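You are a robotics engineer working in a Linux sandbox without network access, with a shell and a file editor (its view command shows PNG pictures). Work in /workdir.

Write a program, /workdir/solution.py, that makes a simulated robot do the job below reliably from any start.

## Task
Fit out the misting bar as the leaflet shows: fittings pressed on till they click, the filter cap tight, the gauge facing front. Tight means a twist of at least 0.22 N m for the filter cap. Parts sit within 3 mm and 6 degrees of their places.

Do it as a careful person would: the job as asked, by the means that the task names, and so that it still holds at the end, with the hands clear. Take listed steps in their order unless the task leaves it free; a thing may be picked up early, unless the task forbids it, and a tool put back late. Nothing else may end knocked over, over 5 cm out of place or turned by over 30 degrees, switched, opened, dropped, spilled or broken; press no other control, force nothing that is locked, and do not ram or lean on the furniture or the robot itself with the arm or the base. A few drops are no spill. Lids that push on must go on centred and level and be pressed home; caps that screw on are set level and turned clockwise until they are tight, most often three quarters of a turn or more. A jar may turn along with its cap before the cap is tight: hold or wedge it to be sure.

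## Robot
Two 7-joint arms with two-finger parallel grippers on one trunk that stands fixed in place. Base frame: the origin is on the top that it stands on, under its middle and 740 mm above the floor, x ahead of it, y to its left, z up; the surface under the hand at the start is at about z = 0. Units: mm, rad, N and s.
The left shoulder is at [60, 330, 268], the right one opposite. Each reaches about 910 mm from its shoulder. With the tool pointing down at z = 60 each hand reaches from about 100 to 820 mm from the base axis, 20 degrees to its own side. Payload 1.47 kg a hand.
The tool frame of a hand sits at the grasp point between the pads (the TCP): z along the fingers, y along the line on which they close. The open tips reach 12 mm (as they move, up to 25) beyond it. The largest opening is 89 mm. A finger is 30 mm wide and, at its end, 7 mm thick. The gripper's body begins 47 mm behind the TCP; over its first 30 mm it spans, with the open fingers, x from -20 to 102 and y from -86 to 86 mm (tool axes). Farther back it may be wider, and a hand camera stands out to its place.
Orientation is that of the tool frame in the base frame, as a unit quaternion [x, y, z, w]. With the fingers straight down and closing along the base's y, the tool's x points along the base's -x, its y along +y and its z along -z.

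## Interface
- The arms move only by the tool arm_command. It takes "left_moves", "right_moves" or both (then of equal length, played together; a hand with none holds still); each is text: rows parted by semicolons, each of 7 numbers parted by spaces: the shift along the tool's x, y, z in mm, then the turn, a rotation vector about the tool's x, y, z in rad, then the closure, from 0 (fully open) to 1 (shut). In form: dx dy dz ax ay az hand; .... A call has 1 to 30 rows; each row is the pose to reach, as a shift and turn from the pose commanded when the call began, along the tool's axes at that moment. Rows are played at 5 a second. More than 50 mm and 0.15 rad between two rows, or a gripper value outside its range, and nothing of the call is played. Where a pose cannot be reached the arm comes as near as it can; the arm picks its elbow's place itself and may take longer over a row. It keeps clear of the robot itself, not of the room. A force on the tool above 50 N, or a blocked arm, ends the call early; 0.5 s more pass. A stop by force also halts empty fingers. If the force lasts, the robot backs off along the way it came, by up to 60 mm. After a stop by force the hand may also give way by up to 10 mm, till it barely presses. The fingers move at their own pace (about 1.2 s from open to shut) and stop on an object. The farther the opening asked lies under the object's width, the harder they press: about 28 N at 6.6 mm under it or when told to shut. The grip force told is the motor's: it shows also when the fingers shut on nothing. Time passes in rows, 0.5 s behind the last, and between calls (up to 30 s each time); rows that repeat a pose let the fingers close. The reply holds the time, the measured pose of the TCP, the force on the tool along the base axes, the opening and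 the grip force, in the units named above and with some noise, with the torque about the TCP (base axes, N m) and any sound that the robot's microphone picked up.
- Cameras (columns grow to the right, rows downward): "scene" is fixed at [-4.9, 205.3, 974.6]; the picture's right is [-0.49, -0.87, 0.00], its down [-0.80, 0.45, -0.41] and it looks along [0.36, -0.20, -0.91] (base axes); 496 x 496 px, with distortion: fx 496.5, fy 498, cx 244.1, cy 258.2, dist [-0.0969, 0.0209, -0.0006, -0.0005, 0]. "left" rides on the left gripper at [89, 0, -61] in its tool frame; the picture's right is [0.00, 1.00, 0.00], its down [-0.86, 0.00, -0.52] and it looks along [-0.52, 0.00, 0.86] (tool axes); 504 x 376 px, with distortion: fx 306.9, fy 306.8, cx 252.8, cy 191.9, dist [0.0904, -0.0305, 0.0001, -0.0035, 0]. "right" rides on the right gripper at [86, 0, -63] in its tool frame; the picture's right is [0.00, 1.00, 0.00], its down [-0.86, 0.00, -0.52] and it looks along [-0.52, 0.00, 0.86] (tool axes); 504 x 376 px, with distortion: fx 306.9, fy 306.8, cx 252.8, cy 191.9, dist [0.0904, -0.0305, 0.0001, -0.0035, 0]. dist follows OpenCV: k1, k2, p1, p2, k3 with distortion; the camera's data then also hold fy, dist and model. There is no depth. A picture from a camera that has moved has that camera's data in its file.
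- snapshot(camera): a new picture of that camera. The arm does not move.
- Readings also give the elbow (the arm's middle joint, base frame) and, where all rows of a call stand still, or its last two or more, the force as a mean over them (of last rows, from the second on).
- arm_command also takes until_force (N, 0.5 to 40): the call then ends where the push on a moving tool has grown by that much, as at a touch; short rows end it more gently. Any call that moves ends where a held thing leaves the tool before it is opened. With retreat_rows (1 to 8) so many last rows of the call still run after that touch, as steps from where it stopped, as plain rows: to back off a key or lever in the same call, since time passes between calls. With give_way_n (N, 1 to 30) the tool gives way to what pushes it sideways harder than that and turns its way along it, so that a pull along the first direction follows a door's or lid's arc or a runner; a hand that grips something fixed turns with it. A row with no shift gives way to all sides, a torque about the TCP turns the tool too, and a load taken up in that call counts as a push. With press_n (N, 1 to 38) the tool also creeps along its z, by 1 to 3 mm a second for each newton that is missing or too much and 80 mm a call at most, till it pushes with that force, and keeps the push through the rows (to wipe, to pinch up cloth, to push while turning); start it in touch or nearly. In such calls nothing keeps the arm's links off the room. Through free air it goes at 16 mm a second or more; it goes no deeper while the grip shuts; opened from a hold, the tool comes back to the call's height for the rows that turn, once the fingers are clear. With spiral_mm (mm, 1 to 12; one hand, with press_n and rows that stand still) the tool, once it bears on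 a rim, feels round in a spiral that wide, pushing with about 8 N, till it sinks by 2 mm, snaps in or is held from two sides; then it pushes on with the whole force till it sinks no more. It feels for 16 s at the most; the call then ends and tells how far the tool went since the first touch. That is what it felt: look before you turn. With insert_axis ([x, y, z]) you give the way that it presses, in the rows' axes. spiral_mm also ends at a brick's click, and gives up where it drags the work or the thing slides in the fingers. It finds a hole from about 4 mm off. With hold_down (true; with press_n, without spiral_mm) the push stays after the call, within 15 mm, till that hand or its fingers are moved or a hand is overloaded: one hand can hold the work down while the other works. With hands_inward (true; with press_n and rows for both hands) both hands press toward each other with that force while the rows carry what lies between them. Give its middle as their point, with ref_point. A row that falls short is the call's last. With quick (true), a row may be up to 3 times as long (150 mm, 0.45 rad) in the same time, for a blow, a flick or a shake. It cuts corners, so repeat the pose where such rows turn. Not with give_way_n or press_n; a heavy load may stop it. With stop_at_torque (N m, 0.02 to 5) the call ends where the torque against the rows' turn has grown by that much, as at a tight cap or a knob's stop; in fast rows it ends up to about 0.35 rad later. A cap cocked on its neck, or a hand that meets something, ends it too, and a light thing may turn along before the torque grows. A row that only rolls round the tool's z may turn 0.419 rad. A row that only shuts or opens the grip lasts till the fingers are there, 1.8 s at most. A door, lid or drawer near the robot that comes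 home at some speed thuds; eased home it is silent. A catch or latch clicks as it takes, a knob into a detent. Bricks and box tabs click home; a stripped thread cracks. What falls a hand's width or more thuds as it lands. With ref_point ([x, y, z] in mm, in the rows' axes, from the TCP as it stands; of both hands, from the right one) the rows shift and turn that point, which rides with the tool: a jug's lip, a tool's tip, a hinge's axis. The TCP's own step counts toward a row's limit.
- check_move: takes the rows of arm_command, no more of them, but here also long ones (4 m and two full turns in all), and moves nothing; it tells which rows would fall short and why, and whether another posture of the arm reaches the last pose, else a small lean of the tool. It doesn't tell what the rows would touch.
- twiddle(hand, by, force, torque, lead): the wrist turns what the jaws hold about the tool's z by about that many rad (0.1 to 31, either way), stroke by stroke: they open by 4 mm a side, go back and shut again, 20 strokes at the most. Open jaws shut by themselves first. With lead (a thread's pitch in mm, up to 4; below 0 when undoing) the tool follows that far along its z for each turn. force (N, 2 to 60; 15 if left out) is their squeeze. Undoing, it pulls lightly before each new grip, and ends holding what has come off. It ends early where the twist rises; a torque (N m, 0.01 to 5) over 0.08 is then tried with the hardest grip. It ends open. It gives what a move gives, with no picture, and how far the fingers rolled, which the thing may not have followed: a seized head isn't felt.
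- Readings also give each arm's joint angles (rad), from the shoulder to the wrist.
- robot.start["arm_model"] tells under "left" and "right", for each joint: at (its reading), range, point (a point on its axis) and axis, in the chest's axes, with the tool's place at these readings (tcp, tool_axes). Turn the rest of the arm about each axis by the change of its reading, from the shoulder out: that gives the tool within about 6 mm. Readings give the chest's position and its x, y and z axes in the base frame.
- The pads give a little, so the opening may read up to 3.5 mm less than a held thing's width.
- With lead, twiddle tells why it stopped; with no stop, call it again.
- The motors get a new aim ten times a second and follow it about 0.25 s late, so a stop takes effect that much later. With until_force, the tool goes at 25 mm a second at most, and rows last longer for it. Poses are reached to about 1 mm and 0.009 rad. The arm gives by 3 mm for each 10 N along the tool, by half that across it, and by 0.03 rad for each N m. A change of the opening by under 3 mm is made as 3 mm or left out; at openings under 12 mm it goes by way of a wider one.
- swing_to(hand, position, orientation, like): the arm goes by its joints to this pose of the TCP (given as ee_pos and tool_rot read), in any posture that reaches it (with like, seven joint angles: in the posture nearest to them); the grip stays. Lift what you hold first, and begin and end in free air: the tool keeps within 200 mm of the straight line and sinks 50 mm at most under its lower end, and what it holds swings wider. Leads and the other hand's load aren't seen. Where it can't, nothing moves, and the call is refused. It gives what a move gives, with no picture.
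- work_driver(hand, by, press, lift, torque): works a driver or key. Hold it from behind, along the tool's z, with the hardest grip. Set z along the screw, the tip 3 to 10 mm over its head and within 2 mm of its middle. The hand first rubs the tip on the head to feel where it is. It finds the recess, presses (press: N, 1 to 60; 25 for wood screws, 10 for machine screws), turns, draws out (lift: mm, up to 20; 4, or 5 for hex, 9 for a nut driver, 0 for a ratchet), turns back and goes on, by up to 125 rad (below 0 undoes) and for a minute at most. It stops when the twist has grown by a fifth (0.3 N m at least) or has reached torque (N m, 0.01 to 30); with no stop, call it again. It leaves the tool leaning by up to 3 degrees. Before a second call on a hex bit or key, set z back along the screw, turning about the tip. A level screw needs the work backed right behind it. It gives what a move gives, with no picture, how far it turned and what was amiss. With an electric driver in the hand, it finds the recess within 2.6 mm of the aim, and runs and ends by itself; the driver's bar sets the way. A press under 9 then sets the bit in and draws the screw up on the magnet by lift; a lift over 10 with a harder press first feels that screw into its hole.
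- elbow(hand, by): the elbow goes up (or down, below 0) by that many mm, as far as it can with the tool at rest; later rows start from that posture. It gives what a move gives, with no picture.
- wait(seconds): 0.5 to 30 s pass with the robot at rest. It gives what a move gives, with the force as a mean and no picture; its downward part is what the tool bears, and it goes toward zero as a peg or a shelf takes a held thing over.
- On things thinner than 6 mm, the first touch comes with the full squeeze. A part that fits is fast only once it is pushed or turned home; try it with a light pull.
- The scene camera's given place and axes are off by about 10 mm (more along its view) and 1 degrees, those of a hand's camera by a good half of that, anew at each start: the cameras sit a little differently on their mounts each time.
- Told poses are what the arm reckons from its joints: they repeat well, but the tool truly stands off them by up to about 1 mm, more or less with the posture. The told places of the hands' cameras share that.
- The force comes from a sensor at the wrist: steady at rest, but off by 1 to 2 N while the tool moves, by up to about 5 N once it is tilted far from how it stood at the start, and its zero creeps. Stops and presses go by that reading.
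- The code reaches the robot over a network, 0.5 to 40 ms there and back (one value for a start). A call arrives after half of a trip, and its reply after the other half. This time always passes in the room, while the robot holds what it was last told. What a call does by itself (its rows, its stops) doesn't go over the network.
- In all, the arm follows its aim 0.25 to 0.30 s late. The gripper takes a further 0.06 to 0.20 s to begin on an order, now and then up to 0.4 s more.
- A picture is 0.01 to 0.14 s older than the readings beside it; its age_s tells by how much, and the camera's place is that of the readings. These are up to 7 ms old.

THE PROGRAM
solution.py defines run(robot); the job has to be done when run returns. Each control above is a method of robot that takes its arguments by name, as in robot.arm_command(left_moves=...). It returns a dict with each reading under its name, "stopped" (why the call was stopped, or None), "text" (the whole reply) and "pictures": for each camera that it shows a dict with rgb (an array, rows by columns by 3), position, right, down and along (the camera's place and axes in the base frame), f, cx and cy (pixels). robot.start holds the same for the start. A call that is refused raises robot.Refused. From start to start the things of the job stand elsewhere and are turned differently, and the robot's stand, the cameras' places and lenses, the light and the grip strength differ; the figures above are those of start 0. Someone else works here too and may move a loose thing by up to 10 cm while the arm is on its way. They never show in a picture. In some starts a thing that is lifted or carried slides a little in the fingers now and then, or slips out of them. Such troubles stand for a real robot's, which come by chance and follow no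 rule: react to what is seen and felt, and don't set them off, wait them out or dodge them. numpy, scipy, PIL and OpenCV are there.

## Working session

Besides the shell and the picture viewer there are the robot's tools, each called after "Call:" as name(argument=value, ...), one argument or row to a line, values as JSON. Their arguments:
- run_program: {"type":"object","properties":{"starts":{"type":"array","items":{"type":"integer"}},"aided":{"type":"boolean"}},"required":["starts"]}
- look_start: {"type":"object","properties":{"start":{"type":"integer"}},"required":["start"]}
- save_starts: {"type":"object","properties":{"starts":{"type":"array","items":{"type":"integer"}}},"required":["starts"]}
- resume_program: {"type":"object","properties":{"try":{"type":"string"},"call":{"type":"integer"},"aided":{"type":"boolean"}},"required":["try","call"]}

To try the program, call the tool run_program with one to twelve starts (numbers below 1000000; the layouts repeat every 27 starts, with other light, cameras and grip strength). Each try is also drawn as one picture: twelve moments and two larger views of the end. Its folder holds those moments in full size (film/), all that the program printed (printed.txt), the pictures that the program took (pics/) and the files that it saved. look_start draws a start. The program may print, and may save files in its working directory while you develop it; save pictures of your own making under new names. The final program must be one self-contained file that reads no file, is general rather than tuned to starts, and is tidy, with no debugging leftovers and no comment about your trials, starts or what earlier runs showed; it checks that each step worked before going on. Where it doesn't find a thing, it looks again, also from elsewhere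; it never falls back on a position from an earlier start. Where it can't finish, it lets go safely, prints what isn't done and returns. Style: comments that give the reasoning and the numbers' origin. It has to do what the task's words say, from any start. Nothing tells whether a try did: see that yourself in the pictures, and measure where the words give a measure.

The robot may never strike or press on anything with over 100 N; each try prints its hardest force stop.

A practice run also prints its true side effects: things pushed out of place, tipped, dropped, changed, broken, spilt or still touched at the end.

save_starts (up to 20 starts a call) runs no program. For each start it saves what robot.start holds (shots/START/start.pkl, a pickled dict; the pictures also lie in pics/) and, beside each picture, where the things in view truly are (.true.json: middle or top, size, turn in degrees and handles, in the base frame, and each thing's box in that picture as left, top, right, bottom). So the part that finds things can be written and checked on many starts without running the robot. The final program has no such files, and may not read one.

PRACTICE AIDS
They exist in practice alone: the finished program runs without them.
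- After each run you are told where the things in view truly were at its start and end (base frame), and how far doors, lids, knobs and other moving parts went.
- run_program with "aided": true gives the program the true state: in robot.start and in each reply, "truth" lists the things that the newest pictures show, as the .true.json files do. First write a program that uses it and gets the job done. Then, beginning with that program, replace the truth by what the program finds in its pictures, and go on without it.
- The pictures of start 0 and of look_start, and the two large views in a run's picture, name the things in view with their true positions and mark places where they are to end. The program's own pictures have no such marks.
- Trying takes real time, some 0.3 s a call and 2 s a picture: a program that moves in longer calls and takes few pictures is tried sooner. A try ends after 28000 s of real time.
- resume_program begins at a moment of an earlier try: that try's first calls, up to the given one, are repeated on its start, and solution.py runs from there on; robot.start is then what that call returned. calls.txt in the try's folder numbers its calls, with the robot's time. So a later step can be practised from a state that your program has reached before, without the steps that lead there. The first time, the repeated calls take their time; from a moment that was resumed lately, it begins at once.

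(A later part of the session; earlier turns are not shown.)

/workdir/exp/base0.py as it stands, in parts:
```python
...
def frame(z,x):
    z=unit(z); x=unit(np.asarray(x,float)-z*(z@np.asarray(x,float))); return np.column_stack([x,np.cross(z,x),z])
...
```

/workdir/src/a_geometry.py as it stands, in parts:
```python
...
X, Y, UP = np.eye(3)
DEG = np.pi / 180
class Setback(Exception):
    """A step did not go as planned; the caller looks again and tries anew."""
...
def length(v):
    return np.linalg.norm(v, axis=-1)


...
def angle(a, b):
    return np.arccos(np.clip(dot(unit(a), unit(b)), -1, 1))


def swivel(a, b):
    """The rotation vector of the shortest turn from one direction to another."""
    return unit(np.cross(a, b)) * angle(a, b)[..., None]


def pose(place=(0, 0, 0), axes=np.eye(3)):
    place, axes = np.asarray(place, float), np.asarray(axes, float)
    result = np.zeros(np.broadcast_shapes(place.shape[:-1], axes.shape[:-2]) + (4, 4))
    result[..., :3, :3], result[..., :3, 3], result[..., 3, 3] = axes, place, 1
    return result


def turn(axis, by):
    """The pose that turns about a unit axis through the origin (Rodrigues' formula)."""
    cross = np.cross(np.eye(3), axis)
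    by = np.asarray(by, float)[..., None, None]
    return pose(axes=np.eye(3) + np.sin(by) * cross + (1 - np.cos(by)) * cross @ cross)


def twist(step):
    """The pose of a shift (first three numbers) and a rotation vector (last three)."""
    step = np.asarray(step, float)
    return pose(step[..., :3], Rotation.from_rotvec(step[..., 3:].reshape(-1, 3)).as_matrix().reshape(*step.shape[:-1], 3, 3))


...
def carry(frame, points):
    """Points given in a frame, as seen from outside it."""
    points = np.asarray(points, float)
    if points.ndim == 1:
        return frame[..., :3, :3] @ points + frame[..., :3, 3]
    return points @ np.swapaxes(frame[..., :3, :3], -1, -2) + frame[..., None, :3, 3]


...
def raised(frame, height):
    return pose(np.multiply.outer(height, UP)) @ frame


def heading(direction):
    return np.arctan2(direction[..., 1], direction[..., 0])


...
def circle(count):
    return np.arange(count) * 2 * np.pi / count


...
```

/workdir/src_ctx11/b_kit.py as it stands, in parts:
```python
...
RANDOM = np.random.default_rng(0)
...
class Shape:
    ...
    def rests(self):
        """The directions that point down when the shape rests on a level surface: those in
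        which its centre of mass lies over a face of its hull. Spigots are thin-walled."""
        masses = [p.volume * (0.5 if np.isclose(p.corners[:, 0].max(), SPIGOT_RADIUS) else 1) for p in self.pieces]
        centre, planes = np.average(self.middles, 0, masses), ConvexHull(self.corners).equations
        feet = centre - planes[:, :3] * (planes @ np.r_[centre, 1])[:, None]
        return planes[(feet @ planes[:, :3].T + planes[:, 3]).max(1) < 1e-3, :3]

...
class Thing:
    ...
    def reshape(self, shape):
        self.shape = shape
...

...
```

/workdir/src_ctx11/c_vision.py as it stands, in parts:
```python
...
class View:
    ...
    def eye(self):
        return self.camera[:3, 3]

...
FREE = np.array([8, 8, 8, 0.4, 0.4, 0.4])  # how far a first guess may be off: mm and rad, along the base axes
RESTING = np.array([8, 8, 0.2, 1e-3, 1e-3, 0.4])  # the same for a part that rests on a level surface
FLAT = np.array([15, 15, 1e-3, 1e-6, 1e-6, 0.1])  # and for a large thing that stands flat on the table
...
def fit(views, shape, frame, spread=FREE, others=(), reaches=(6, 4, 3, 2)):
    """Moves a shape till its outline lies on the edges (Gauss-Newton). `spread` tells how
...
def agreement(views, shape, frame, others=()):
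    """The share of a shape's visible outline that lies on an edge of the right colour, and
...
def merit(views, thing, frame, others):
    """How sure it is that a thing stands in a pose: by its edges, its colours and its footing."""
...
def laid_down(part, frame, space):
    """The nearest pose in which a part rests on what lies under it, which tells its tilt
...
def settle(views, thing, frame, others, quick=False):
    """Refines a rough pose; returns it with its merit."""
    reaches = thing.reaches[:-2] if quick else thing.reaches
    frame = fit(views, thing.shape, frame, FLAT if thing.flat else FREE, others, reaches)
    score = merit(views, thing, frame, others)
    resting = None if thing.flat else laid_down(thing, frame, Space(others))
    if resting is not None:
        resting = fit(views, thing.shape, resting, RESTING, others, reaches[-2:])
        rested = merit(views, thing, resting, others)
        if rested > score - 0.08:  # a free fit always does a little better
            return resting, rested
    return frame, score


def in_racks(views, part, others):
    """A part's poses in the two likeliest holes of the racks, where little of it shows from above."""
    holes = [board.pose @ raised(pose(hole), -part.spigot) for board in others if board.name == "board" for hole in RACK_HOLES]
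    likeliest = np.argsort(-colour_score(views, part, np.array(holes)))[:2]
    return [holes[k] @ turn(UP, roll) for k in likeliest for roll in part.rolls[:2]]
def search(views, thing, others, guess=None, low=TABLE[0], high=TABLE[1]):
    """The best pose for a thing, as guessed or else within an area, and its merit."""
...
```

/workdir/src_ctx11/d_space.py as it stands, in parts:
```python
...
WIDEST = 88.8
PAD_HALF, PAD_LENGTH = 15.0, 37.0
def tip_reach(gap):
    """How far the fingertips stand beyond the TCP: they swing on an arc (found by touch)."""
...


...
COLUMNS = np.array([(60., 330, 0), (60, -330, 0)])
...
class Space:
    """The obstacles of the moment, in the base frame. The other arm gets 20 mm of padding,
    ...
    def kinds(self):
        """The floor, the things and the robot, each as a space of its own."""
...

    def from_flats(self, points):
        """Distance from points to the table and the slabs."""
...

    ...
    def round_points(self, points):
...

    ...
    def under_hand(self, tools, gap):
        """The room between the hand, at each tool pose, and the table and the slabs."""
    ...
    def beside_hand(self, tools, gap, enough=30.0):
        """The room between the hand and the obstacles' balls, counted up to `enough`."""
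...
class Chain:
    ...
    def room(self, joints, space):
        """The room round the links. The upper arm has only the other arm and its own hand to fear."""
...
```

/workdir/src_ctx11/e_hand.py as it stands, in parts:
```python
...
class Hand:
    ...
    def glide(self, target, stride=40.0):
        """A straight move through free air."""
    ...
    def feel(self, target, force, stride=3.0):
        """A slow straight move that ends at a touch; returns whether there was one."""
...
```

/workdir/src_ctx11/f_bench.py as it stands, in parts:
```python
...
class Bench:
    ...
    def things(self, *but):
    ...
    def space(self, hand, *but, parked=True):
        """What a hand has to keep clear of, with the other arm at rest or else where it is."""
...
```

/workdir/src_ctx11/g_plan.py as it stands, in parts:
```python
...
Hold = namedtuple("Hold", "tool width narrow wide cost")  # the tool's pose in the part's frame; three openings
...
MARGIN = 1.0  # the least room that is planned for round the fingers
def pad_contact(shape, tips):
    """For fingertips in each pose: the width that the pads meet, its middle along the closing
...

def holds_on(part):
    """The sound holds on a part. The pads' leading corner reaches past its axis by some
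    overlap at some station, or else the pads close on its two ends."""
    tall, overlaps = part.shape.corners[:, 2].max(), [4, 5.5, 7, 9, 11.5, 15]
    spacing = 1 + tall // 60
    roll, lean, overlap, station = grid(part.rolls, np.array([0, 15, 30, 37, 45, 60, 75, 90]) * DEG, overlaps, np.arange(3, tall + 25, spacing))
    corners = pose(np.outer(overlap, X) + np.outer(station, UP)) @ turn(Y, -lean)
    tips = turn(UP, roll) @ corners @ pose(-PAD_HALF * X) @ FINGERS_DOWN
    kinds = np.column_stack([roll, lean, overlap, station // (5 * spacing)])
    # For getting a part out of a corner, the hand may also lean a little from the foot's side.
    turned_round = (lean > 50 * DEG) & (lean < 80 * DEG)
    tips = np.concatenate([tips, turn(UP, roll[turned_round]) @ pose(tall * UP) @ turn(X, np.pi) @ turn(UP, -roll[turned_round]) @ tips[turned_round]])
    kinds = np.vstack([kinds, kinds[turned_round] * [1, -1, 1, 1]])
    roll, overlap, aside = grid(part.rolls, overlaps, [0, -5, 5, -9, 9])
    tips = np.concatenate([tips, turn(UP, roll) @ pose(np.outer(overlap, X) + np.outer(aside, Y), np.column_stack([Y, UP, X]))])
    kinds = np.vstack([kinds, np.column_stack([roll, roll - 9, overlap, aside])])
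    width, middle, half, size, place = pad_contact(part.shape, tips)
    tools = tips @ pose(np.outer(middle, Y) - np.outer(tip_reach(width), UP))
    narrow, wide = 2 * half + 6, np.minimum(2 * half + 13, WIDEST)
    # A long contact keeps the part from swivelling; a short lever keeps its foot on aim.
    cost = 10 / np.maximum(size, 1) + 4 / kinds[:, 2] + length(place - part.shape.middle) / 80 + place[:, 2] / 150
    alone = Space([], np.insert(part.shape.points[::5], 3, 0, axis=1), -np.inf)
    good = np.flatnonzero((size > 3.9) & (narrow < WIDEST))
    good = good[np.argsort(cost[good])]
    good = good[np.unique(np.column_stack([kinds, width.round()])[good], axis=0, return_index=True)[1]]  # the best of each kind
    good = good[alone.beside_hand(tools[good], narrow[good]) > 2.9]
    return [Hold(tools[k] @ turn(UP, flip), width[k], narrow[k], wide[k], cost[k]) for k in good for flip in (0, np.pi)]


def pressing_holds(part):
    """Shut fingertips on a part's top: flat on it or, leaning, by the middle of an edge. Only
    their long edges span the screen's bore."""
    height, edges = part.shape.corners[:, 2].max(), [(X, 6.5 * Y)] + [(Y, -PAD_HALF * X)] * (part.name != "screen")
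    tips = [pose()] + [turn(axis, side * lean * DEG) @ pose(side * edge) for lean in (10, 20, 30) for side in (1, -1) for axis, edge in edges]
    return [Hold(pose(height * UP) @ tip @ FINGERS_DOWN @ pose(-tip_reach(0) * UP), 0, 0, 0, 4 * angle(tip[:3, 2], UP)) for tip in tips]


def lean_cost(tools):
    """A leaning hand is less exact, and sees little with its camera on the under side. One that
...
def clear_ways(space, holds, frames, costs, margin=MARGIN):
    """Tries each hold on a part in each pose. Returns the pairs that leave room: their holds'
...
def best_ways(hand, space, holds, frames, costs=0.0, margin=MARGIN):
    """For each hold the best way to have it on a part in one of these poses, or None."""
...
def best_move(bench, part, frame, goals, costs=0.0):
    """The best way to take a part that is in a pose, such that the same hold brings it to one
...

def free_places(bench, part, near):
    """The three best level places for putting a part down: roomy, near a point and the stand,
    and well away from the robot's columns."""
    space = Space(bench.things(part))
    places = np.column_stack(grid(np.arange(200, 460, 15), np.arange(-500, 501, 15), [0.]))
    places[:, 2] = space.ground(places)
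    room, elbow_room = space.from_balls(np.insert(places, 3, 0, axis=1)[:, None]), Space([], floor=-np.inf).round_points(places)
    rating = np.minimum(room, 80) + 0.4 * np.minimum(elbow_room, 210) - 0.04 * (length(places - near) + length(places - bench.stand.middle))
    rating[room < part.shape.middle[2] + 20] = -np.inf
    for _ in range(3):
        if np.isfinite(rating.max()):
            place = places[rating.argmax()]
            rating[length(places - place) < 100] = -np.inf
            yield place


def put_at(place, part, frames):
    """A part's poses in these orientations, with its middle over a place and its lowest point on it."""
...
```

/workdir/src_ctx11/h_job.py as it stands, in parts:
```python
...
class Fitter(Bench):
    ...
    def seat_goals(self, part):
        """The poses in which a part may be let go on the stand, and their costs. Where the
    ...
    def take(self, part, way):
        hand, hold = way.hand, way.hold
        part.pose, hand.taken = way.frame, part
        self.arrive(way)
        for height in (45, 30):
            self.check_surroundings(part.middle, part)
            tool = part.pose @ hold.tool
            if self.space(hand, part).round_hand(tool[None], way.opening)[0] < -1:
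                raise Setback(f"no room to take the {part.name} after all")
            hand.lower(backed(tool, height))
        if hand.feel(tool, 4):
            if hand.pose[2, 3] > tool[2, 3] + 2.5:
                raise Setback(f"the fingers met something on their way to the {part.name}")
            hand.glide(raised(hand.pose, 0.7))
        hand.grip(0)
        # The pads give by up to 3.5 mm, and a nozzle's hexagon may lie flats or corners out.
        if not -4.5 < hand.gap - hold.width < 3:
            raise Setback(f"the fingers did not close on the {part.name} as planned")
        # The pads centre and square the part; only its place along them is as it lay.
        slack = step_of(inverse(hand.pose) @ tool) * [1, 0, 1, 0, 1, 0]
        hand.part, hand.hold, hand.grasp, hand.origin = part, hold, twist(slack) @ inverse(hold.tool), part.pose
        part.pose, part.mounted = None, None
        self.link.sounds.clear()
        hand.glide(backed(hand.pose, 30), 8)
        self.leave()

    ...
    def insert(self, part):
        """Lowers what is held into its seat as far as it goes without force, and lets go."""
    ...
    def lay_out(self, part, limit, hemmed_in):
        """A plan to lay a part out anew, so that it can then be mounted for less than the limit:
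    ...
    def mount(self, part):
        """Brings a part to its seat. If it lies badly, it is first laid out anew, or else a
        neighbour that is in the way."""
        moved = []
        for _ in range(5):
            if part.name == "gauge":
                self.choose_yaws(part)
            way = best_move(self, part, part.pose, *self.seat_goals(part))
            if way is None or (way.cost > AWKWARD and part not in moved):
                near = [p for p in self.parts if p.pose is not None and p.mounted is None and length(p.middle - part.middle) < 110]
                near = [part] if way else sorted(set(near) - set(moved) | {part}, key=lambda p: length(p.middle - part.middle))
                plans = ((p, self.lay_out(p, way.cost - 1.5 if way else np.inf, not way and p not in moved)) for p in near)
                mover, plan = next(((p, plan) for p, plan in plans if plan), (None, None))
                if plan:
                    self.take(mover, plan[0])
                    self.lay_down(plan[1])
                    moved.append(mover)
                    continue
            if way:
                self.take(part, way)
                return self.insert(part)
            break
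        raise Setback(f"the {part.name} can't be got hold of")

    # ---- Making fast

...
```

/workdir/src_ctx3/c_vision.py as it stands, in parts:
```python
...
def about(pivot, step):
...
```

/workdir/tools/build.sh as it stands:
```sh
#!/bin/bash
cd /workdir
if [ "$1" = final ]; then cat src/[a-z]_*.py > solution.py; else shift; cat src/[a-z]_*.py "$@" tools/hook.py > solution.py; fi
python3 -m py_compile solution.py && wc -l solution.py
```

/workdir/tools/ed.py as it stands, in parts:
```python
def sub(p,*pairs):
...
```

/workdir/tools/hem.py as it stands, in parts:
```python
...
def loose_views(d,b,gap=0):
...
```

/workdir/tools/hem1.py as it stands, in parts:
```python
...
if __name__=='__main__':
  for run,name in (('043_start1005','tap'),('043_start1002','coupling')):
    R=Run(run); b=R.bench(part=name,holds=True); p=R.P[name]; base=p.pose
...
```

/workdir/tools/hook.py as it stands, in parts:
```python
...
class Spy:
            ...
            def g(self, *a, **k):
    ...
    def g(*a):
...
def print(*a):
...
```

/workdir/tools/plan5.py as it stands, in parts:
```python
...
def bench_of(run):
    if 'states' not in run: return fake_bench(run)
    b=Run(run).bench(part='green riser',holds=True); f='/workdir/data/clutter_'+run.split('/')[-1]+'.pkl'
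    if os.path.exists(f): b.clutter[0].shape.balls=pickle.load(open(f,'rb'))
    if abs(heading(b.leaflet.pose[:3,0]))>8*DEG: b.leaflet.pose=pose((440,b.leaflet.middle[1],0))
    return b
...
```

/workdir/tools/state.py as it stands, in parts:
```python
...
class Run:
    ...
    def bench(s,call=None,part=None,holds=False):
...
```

```bash
cd /workdir && cat > /tmp/t.py <<'E'
exec(open('/workdir/tools/hem.py').read())
R=Run('043_start1005'); b=R.bench(part='tap',holds=True); p=R.P['tap']; base=p.pose
fs,view=loose_views('/workdir/data/042/042_start1005',b,88.8)
V=[view(n) for n in range(1,25)]; W=[view(n) for n in (25,26,27)]
print([int(length(v.eye-p.middle)) for v in W])
for k in range(3):
    p.pose=None; g,s=search(V,p,b.things()); f,s2=settle(W,p,g,b.things(p)); print('survey',carry(g,p.shape.middle).round(1),g[:3,2].round(2),round(s,2),'->',carry(f,p.shape.middle).round(1),f[:3,2].round(2),f[:3,0].round(2),round(s2,2))
p.pose=base
out=[]
for n in range(28,168):
    v=view(n); sh,shown=agreement([v],b.boards[0].shape,b.boards[0].pose)
    if shown>0.45: out.append(f'{n}{os.path.basename(fs[n-1]).split("_")[1][0]}:{sh:.2f}/{shown:.1f}/z{v.eye[2]:.0f}')
print(' '.join(out))
E
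python3 /tmp/t.py
```

```text
[232, 233, 233]
survey [190.  349.7  12.8] [0.1  0.06 0.99] 0.78 -> [190.1 349.8  13.8] [0.13 0.09 0.99] [-0.04  1.   -0.08] 0.72
survey [188.8 349.6  13.6] [-0.4   0.03  0.92] 0.85 -> [189.3 349.7  14.3] [-0.41  0.01  0.91] [ 0.81 -0.46  0.37] 0.81
survey [190.  349.5  12.5] [0.18 0.03 0.98] 0.81 -> [190.6 349.8  14. ] [0.28 0.08 0.96] [ 0.    1.   -0.09] 0.71
31l:0.61/0.8/z249 32l:0.64/1.0/z196 33l:0.37/0.6/z195 34l:0.67/0.9/z386 35l:0.49/0.7/z231 40l:0.47/0.9/z430 41l:0.62/0.9/z366 42l:0.46/0.6/z212 45r:0.36/1.0/z263 46r:0.42/1.0/z308 47l:0.43/0.7/z405 49l:0.53/0.5/z99 52r:0.37/1.0/z219 57r:0.41/0.5/z295 66r:0.45/1.0/z347 68l:0.35/0.6/z350 70r:0.12/0.5/z103 71r:0.38/1.0/z349 72r:0.32/0.8/z289 75r:0.47/0.5/z340 76l:0.64/1.0/z333 77l:0.55/0.8/z182 78l:0.51/0.7/z304 85l:0.52/0.8/z359 86l:0.37/0.8/z279 93l:0.36/1.0/z304 95l:0.16/0.5/z243 102r:0.34/1.0/z263 103r:0.40/1.0/z282 120r:0.43/1.0/z349 126r:0.38/0.7/z207 132l:0.33/1.0/z256 145r:0.40/1.0/z358 153r:0.39/0.8/z182 159r:0.10/1.0/z322 161l:0.10/0.8/z330 162l:0.48/0.8/z342 163l:0.26/0.5/z187 166r:0.26/1.0/z260
```

```bash
cd /workdir && cat tools/ed.py && python3 - <<'E'
exec(open('tools/ed.py').read())
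sub('c_vision.py',
('''    frame = fit(views, thing.shape, frame, FLAT if thing.flat else FREE, others, reaches)
    score = merit(views, thing, frame, others)
    resting = None if thing.flat else laid_down(thing, frame, Space(others))
    if resting is not None:
        resting = fit(views, thing.shape, resting, RESTING, others, reaches[-2:])
        rested = merit(views, thing, resting, others)
        if rested > score - 0.08:  # a free fit always does a little better
            return resting, rested
    return frame, score
''','''    frame = fit(views, thing.shape, frame, FLAT if thing.flat else FREE, others, reaches)
    score = merit(views, thing, frame, others)
    resting = None if thing.flat else laid_down(thing, frame, Space(others))
    if resting is not None:
        resting = fit(views, thing.shape, resting, RESTING, others, reaches[-2:])
        rested = merit(views, thing, resting, others)
        if rested > score - 0.08:  # a free fit always does a little better
            return resting, rested
    if thing.squat and not quick:  # propped up by an edge, it looks much the same whichever way it tilts
        middle = carry(frame, thing.shape.middle)
        level = about(middle, np.r_[0, 0, 0, swivel(frame[:3, 2], UP)]) @ frame
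        frames = [fit(views, thing.shape, about(middle, np.r_[0, 0, 0, 20 * DEG * axis]) @ level, FREE, others) for axis in (X, Y, -X, -Y)]
        return max([(frame, score)] + [(tilted, merit(views, thing, tilted, others)) for tilted in frames], key=lambda found: found[1])
    return frame, score
'''))
sub('g_plan.py',
('''def holds_on(part):
    """The sound holds on a part. The pads' leading corner reaches past its axis by some
    overlap at some station, or else the pads close on its two ends."""
''','''def sound_holds(part, tips, overlap, kinds):
    """Of fingertips in these poses on a part, the best sound hold of each kind, both ways round."""
    width, middle, half, size, place = pad_contact(part.shape, tips)
    tools = tips @ pose(np.outer(middle, Y) - np.outer(tip_reach(width), UP))
    narrow, wide = 2 * half + 6, np.minimum(2 * half + 13, WIDEST)
    # A long contact keeps the part from swivelling; a short lever keeps its foot on aim.
    cost = 10 / np.maximum(size, 1) + 4 / overlap + length(place - part.shape.middle) / 80 + place[:, 2] / 150
    alone = Space([], np.insert(part.shape.points[::5], 3, 0, axis=1), -np.inf)
    good = np.flatnonzero((size > 3.9) & (narrow < WIDEST))
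    good = good[np.argsort(cost[good])]
    good = good[np.unique(np.column_stack([kinds, width.round()])[good], axis=0, return_index=True)[1]]
    good = good[alone.beside_hand(tools[good], narrow[good]) > 2.9]
    return [Hold(tools[k] @ turn(UP, flip), width[k], narrow[k], wide[k], cost[k]) for k in good for flip in (0, np.pi)]


def holds_on(part):
    """The usual holds on a part. The pads' leading corner reaches past its axis by some
    overlap at some station, or else the pads close on its two ends."""
'''),
(('''    width, middle, half, size, place = pad_contact(part.shape, tips)
    tools = tips @ pose(np.outer(middle, Y) - np.outer(tip_reach(width), UP))
    narrow, wide = 2 * half + 6, np.minimum(2 * half + 13, WIDEST)
    # A long contact keeps the part from swivelling; a short lever keeps its foot on aim.
    cost = 10 / np.maximum(size, 1) + 4 / kinds[:, 2]''','''def pressing_holds(part):'''),
'''    return sound_holds(part, tips, kinds[:, 2], kinds)


def chance_holds(part, space):
    """More holds, drawn at random, for a part that lies where few of the usual ones have room."""
    count = 12000
    station, aside, overlap = RANDOM.uniform((0, -PAD_HALF, 4), (2 * part.shape.middle[2], PAD_HALF, 15), (count, 3)).T
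    roll = RANDOM.choice(part.rolls, count) + RANDOM.choice(heading(part.twins[:, :3, 0]), count)
    closing = turn(UP, roll) @ turn(X, RANDOM.choice([0, 90 * DEG], count))  # across its axis or on its ends
    tips = pose(np.outer(station, UP)) @ closing @ turn(Y, RANDOM.uniform(-np.pi, np.pi, count)) @ pose(np.outer(aside, X) + np.outer(overlap, UP))
    corners = carry(part.pose @ tips, np.outer([-PAD_HALF, PAD_HALF], X))
    likely = np.flatnonzero((lean_cost(part.pose @ tips) < 4) & (space.from_flats(corners).min(1) > MARGIN))
    holds = sound_holds(part, tips[likely], np.minimum(overlap, PAD_HALF + 1 - np.abs(aside))[likely], likely)
    if not holds:
        return []
    which, *_, cost = clear_ways(space, holds, part.pose[None], 0.0)
    return [holds[k] for k in which[np.argsort(cost + [holds[k].cost for k in which])[:48]]]


'''))
E
sed -n 28,95p src/g_plan.py
```

```text
def sub(p,*pairs):
    p='/workdir/src/'+p if '/' not in p else p
    s=open(p).read()
    for a,b in pairs:
        if isinstance(a,tuple):
            i=s.index(a[0]); j=s.index(a[1],i) if a[1] else len(s); s=s[:i]+b+s[j:]
        else:
            assert a in s,(p,a); s=s.replace(a,b)
    open(p,'w').write(s)
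        extent = [np.max(v, 1, where=touched, initial=-99) - np.min(v, 1, where=touched, initial=99) for v in (x, z)]
        sizes.append(np.hypot(*np.maximum(extent, 0)))
    middle = (sides[0] - sides[1]) / 2
    place = touched @ shape.points / np.maximum(touched.sum(1), 1)[:, None]
    return sides[0] + sides[1], middle, np.abs(y - middle[:, None]).max(1), np.minimum(*sizes), place


def sound_holds(part, tips, overlap, kinds):
    """Of fingertips in these poses on a part, the best sound hold of each kind, both ways round."""
    width, middle, half, size, place = pad_contact(part.shape, tips)
    tools = tips @ pose(np.outer(middle, Y) - np.outer(tip_reach(width), UP))
    narrow, wide = 2 * half + 6, np.minimum(2 * half + 13, WIDEST)
    # A long contact keeps the part from swivelling; a short lever keeps its foot on aim.
    cost = 10 / np.maximum(size, 1) + 4 / overlap + length(place - part.shape.middle) / 80 + place[:, 2] / 150
    alone = Space([], np.insert(part.shape.points[::5], 3, 0, axis=1), -np.inf)
    good = np.flatnonzero((size > 3.9) & (narrow < WIDEST))
    good = good[np.argsort(cost[good])]
    good = good[np.unique(np.column_stack([kinds, width.round()])[good], axis=0, return_index=True)[1]]
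    good = good[alone.beside_hand(tools[good], narrow[good]) > 2.9]
    return [Hold(tools[k] @ turn(UP, flip), width[k], narrow[k], wide[k], cost[k]) for k in good for flip in (0, np.pi)]


def holds_on(part):
    """The usual holds on a part. The pads' leading corner reaches past its axis by some
    overlap at some station, or else the pads close on its two ends."""
    tall, overlaps = part.shape.corners[:, 2].max(), [4, 5.5, 7, 9, 11.5, 15]
    spacing = 1 + tall // 60
    roll, lean, overlap, station = grid(part.rolls, np.array([0, 15, 30, 37, 45, 60, 75, 90]) * DEG, overlaps, np.arange(3, tall + 25, spacing))
    corners = pose(np.outer(overlap, X) + np.outer(station, UP)) @ turn(Y, -lean)
    tips = turn(UP, roll) @ corners @ pose(-PAD_HALF * X) @ FINGERS_DOWN
    kinds = np.column_stack([roll, lean, overlap, station // (5 * spacing)])
    # For getting a part out of a corner, the hand may also lean a little from the foot's side.
    turned_round = (lean > 50 * DEG) & (lean < 80 * DEG)
    tips = np.concatenate([tips, turn(UP, roll[turned_round]) @ pose(tall * UP) @ turn(X, np.pi) @ turn(UP, -roll[turned_round]) @ tips[turned_round]])
    kinds = np.vstack([kinds, kinds[turned_round] * [1, -1, 1, 1]])
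    roll, overlap, aside = grid(part.rolls, overlaps, [0, -5, 5, -9, 9])
    tips = np.concatenate([tips, turn(UP, roll) @ pose(np.outer(overlap, X) + np.outer(aside, Y), np.column_stack([Y, UP, X]))])
    kinds = np.vstack([kinds, np.column_stack([roll, roll - 9, overlap, aside])])
    return sound_holds(part, tips, kinds[:, 2], kinds)


def chance_holds(part, space):
    """More holds, drawn at random, for a part that lies where few of the usual ones have room."""
    count = 12000
    station, aside, overlap = RANDOM.uniform((0, -PAD_HALF, 4), (2 * part.shape.middle[2], PAD_HALF, 15), (count, 3)).T
    roll = RANDOM.choice(part.rolls, count) + RANDOM.choice(heading(part.twins[:, :3, 0]), count)
    closing = turn(UP, roll) @ turn(X, RANDOM.choice([0, 90 * DEG], count))  # across its axis or on its ends
    tips = pose(np.outer(station, UP)) @ closing @ turn(Y, RANDOM.uniform(-np.pi, np.pi, count)) @ pose(np.outer(aside, X) + np.outer(overlap, UP))
    corners = carry(part.pose @ tips, np.outer([-PAD_HALF, PAD_HALF], X))
    likely = np.flatnonzero((lean_cost(part.pose @ tips) < 4) & (space.from_flats(corners).min(1) > MARGIN))
    holds = sound_holds(part, tips[likely], np.minimum(overlap, PAD_HALF + 1 - np.abs(aside))[likely], likely)
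    if not holds:
        return []
    which, *_, cost = clear_ways(space, holds, part.pose[None], 0.0)
    return [holds[k] for k in which[np.argsort(cost + [holds[k].cost for k in which])[:48]]]


def pressing_holds(part):
    """Shut fingertips on a part's top: flat on it or, leaning, by the middle of an edge. Only
    their long edges span the screen's bore."""
    height, edges = part.shape.corners[:, 2].max(), [(X, 6.5 * Y)] + [(Y, -PAD_HALF * X)] * (part.name != "screen")
    tips = [pose()] + [turn(axis, side * lean * DEG) @ pose(side * edge) for lean in (10, 20, 30) for side in (1, -1) for axis, edge in edges]
    return [Hold(pose(height * UP) @ tip @ FINGERS_DOWN @ pose(-tip_reach(0) * UP), 0, 0, 0, 4 * angle(tip[:3, 2], UP)) for tip in tips]


def lean_cost(tools):
    """A leaning hand is less exact, and sees little with its camera on the under side. One that
    lies nearly level sweeps low over the table and is a last resort."""
```

```bash
cd /workdir && python3 - <<'E'
exec(open('tools/ed.py').read())
sub('h_job.py',
('''        if hand.feel(tool, 4):
            if hand.pose[2, 3] > tool[2, 3] + 2.5:
                raise Setback(f"the fingers met something on their way to the {part.name}")
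            hand.glide(raised(hand.pose, 0.7))
''','''        touched = hand.feel(tool, 4)
        if hand.pose[2, 3] > tool[2, 3] + 2.5:  # held up by something, or by the robot's care for itself
            raise Setback(f"the fingers don't get down to the {part.name}")
        if touched:
            hand.glide(raised(hand.pose, 0.7))
'''),
('''            way = best_move(self, part, part.pose, *self.seat_goals(part))
            if way is None or (way.cost''','''            way = best_move(self, part, part.pose, *self.seat_goals(part))
            if way is None:
                part.holds += chance_holds(part, Space(self.things(part)))
            if way is None or (way.cost'''),
('''            break
        raise Setback(f"the {part.name} can't be got hold of")
''','''            break
        part.whereabouts, part.pose = part.middle, None  # it may have been seen wrongly
        raise Setback(f"the {part.name} can't be got hold of")
'''))
E
cat > tools/hem3.py <<'E'
"""Sweep: parts at random lying poses near the left column; is there a plan?"""
exec(open('/workdir/tools/hem.py').read())
R=Run('043_start1002'); rng=np.random.default_rng(int(sys.argv[1])); 
for name in sys.argv[2:]:
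    b=R.bench(part='green riser',holds=True); p=R.P[name]; usual=list(p.holds)
    for q in b.parts:
        if q is not p: q.pose=None
    out=[]
    for k in range(6):
        while True:
            a=rng.uniform(-1.3,1.3); d=rng.uniform(100,135); place=COLUMNS[0]+d*np.array([np.cos(a),np.sin(a),0])
            lying=twist(np.r_[0,0,0,swivel(p.rests[(p.rests@Y).argmax()],-UP)]) if not p.squat else pose()
            f=put_at(place,p,turn(UP,rng.uniform(0,6.28))@lying); c=carry(f,p.shape.corners)
            if Space(b.things(p)).round_points(c+1.1*UP).min()>1: break
        p.pose=f; p.holds=list(usual); t0=time.time()
        def fetch():
            pl=next(free_places(b,p,p.middle)); fr=put_at(pl+6*UP,p,turn(UP,circle(12))@p.pose)
            return best_move(b,p,p.pose,(fr[:,None]@p.twins).reshape(-1,4,4))
        w0=fetch(); t1=time.time(); ch=chance_holds(p,Space(b.things(p))); t2=time.time(); p.holds=ch; w1=fetch() if ch else None
        out.append(f"d{d:.0f}:{w0 and round(w0.cost,1)}/{w1 and round(w1.cost,1)}({len(ch)},{t2-t1:.0f}s)")
    print(name,' '.join(out),flush=True)
E
(python3 tools/hem3.py 1 coupling "red nozzle" tap gauge > /tmp/a.txt 2>&1 &  python3 tools/hem3.py 2 stopper "red riser" screen cap > /tmp/b.txt 2>&1; wait); cat /tmp/a.txt /tmp/b.txt
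```

```text
coupling d111:8.6/None(3,1s) d114:3.3/3.3(48,1s) d126:3.1/4.2(4,1s) d105:None/4.3(6,1s) d109:5.2/5.0(4,1s) d117:2.8/2.5(48,1s)
red nozzle d125:3.8/3.8(41,0s) d106:None/None(0,0s) d104:None/None(0,0s) d121:5.1/4.4(2,0s) d119:4.3/3.9(5,0s) d122:3.8/3.0(14,0s)
tap d109:None/4.7(14,0s) d129:3.7/3.7(26,0s) d107:None/5.6(13,0s) d103:5.4/4.5(9,0s) d131:5.5/5.4(31,0s) d100:None/None(0,0s)
gauge d129:4.9/4.6(12,0s) d122:4.0/6.3(9,0s) d115:None/None(48,0s) d124:3.4/4.3(25,0s) d131:None/None(48,0s) d113:None/5.0(7,0s)
stopper d110:4.3/None(0,0s) d121:3.7/3.9(11,0s) d102:3.6/None(0,0s) d120:None/4.9(10,0s) d107:None/6.9(1,0s) d132:None/3.4(18,0s)
red riser d104:None/None(2,0s) d123:4.4/None(4,0s) d117:5.7/None(1,0s) d101:4.9/None(0,0s) d114:5.4/None(2,0s) d101:None/None(0,0s)
screen d116:3.5/4.6(4,1s) d120:3.0/2.9(48,1s) d119:4.1/3.3(48,0s) d110:3.4/4.2(5,0s) d104:None/None(0,0s) d116:4.2/4.4(39,0s)
cap d114:3.1/3.2(39,0s) d115:3.0/2.7(48,0s) d116:3.0/2.7(48,0s) d130:3.4/3.4(48,0s) d134:2.6/2.7(48,0s) d109:3.2/3.2(27,0s)
```

```bash
cd /workdir && python3 - <<'E'
exec(open('tools/ed.py').read())
s=open('src/g_plan.py').read()
i=s.index('def chance_holds'); j=s.index('def pressing_holds')
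s=s[:i]+s[j:]
new='''def chance_holds(bench, part):
    """More holds, drawn at random, for a part that lies where few of the usual ones have room."""
    count = 30000
    station, aside, overlap = RANDOM.uniform((0, -PAD_HALF, 4), (2 * part.shape.middle[2], PAD_HALF, 15), (count, 3)).T
    roll = RANDOM.choice(part.rolls, count) + RANDOM.choice(heading(part.twins[:, :3, 0]), count)
    closing = turn(UP, roll) @ turn(X, RANDOM.choice([0, 90 * DEG], count))  # across its axis or on its ends
    tips = pose(np.outer(station, UP)) @ closing @ turn(Y, RANDOM.uniform(-np.pi, np.pi, count))
    tips = tips @ pose(np.outer(aside, X) + np.outer(overlap, UP))
    room = Space(bench.things(part)).from_flats(carry(part.pose @ tips, np.outer([-PAD_HALF, PAD_HALF], X))).min(1)
    likely = np.flatnonzero((lean_cost(part.pose @ tips) < 4) & (room > MARGIN))[:4000]
    holds = sound_holds(part, tips[likely], np.minimum(overlap, PAD_HALF + 1 - np.abs(aside))[likely], likely)
    ways = [way for hand in bench.hands if holds for way in best_ways(hand, bench.space(hand, part), holds, part.pose[None]) if way]
    return [way.hold for way in sorted(ways, key=lambda way: way.cost + way.hold.cost)[:48]]


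'''
s=s.replace('def free_places(bench',new+'def free_places(bench')
open('src/g_plan.py','w').write(s)
sub('h_job.py',('chance_holds(part, Space(self.things(part)))','chance_holds(self, part)'))
sub('tools/hem3.py',('chance_holds(p,Space(b.things(p)))','chance_holds(b,p)'))
E
(/usr/bin/time -f %MkB python3 tools/hem3.py 1 coupling "red nozzle" tap gauge > /tmp/a.txt 2>&1 &  python3 tools/hem3.py 2 stopper "red riser" screen > /tmp/b.txt 2>&1; wait); cat /tmp/a.txt /tmp/b.txt
cat > /tmp/t.py <<'E'
exec(open('/workdir/tools/hem.py').read())
R=Run('043_start1005'); b=R.bench(part='tap',holds=True); p=R.P['tap']; base=p.pose
fs,view=loose_views('/workdir/data/042/042_start1005',b,88.8)
V=[view(n) for n in range(1,25)]; W=[view(n) for n in (25,26,27)]
for k in range(4):
    p.pose=None; g,s=search(V,p,b.things()); f,s2=settle(W,p,g,b.things(p)); print('survey',carry(g,p.shape.middle).round(1),g[:3,2].round(2),round(s,2),'->',carry(f,p.shape.middle).round(1),f[:3,2].round(2),f[:3,0].round(2),round(s2,2))
E
python3 /tmp/t.py
```

```text
bash: line 228: /usr/bin/time: No such file or directory
stopper d110:4.3/None(0,1s) d121:3.7/3.6(26,1s) d102:3.6/4.5(4,1s) d120:None/4.9(8,1s) d107:None/None(0,1s) d132:None/3.4(48,1s)
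red riser d104:None/6.8(1,1s) d123:4.4/8.8(1,1s) d117:5.7/None(0,1s) d101:4.9/None(0,1s) d114:5.4/5.8(2,1s) d101:None/3.9(6,1s)
screen d116:3.5/4.1(23,2s) d120:3.0/2.8(48,2s) d119:4.1/3.4(48,2s) d110:3.4/3.9(17,2s) d104:None/None(0,2s) d116:4.2/4.9(4,2s)
survey [188.8 349.6  13.6] [-0.4   0.04  0.91] 0.84 -> [189.3 349.7  14.3] [-0.41  0.    0.91] [0.77 0.53 0.35] 0.8
survey [188.8 349.6  13.5] [-0.37  0.04  0.93] 0.86 -> [189.3 349.7  14.3] [-0.41  0.    0.91] [ 0.81 -0.46  0.36] 0.81
survey [188.8 349.6  13.6] [-0.4   0.03  0.92] 0.84 -> [189.3 349.7  14.3] [-0.41  0.    0.91] [0.77 0.54 0.34] 0.8
survey [188.8 349.6  13.6] [-0.4   0.04  0.92] 0.84 -> [189.3 349.7  14.3] [-0.41 -0.    0.91] [-0.81  0.46 -0.36] 0.79
```

```bash
cd /workdir && python3 - <<'E'
exec(open('tools/ed.py').read())
sub('g_plan.py',(('''    count = 30000
''','''    holds = sound_holds(part, tips[likely]'''),'''    count, space, half = 60000, Space(bench.things(part)), part.shape.middle[2]
    station, aside, overlap = RANDOM.uniform((-half, -PAD_HALF, 4), (half, PAD_HALF, 15), (count, 3)).T
    roll = RANDOM.choice(part.rolls, count) + RANDOM.choice(heading(part.twins[:, :3, 0]), count)
    across = RANDOM.random(count) < 0.6  # the others close on its two ends
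    tips = pose(np.outer(half + station * across, UP)) @ turn(UP, roll) @ turn(X, 90 * DEG * ~across)
    tips = tips @ turn(Y, RANDOM.uniform(-np.pi, np.pi, count)) @ pose(np.outer(aside, X) + np.outer(overlap, UP))
    # Most have no room even for shut fingers, which is quickly told.
    tools = part.pose @ tips @ pose(-tip_reach(0) * UP)
    likely = np.flatnonzero(lean_cost(tools) < 4)
    likely = likely[space.under_hand(tools[likely], 0) > MARGIN]
    likely = likely[space.beside_hand(tools[likely], 0, 2) > MARGIN][:3000]
'''))
E
(python3 tools/hem3.py 1 coupling "red nozzle" tap gauge > /tmp/a.txt 2>&1 &  python3 tools/hem3.py 2 stopper "red riser" screen > /tmp/b.txt 2>&1; wait); cat /tmp/a.txt /tmp/b.txt
cat > /tmp/t.py <<'E'
exec(open('/workdir/tools/hem.py').read())
import resource
R=Run('043_start1002'); b=R.bench(part='coupling',holds=True); p=R.P['coupling']; base=p.pose; usual=list(p.holds)
print(resource.getrusage(0).ru_maxrss//1000,'MB')
for at in ((166,338),(173,357),(160,345)):
    p.pose=pose((at[0]-166.1,at[1]-337.6,0))@base; ch=chance_holds(b,p); p.holds=usual+ch; t0=time.time(); pl=b.lay_out(p,np.inf,True); w=pl and pl[0]
    print(at,len(ch),w and (w.hand.side,round(w.cost,1),round(w.hold.cost,1),round(angle((w.frame@w.hold.tool)[:3,2],-UP)/DEG),round(b.space(w.hand,p).beside_hand((w.frame@w.hold.tool)[None],w.opening)[0],1)),round(time.time()-t0))
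print(resource.getrusage(0).ru_maxrss//1000,'MB')
E
python3 /tmp/t.py
```

```text
coupling d111:8.6/None(0,1s) d114:3.3/3.2(48,3s) d126:3.1/3.6(21,1s) d105:None/4.4(28,2s) d109:5.2/None(0,1s) d117:2.8/2.6(48,3s)
red nozzle d125:3.8/3.4(48,1s) d106:None/None(0,1s) d104:None/None(0,1s) d121:5.1/4.5(10,1s) d119:4.3/4.8(2,1s) d122:3.8/2.6(25,1s)
tap d109:None/5.0(5,1s) d129:3.7/3.3(48,2s) d107:None/4.8(13,1s) d103:5.4/4.3(39,1s) d131:5.5/4.5(13,1s) d100:None/6.9(1,1s)
gauge d129:4.9/4.3(10,1s) d122:4.0/4.6(30,1s) d115:None/6.6(27,1s) d124:3.4/4.1(48,2s) d131:None/7.8(33,2s) d113:None/None(0,1s)
stopper d110:4.3/None(0,1s) d121:3.7/3.8(40,2s) d102:3.6/4.1(4,1s) d120:None/7.7(2,1s) d107:None/5.3(3,1s) d132:None/3.7(28,1s)
red riser d104:None/None(0,1s) d123:4.4/None(0,1s) d117:5.7/None(0,1s) d101:4.9/5.7(1,1s) d114:5.4/None(0,1s) d101:None/None(0,1s)
screen d116:3.5/3.9(33,2s) d120:3.0/2.8(48,2s) d119:4.1/3.9(48,2s) d110:3.4/3.8(14,1s) d104:None/None(0,1s) d116:4.2/4.3(22,1s)
890 MB
(166, 338) 5 ('right', np.float64(4.2), np.float64(1.8), 45, np.float64(1.4)) 12
(173, 357) 12 ('left', np.float64(6.0), np.float64(1.9), 61, np.float64(1.1)) 14
(160, 345) 0 None 48
890 MB
```

```bash
cd /workdir && tools/build.sh dev
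```

```text
2638 solution.py
```

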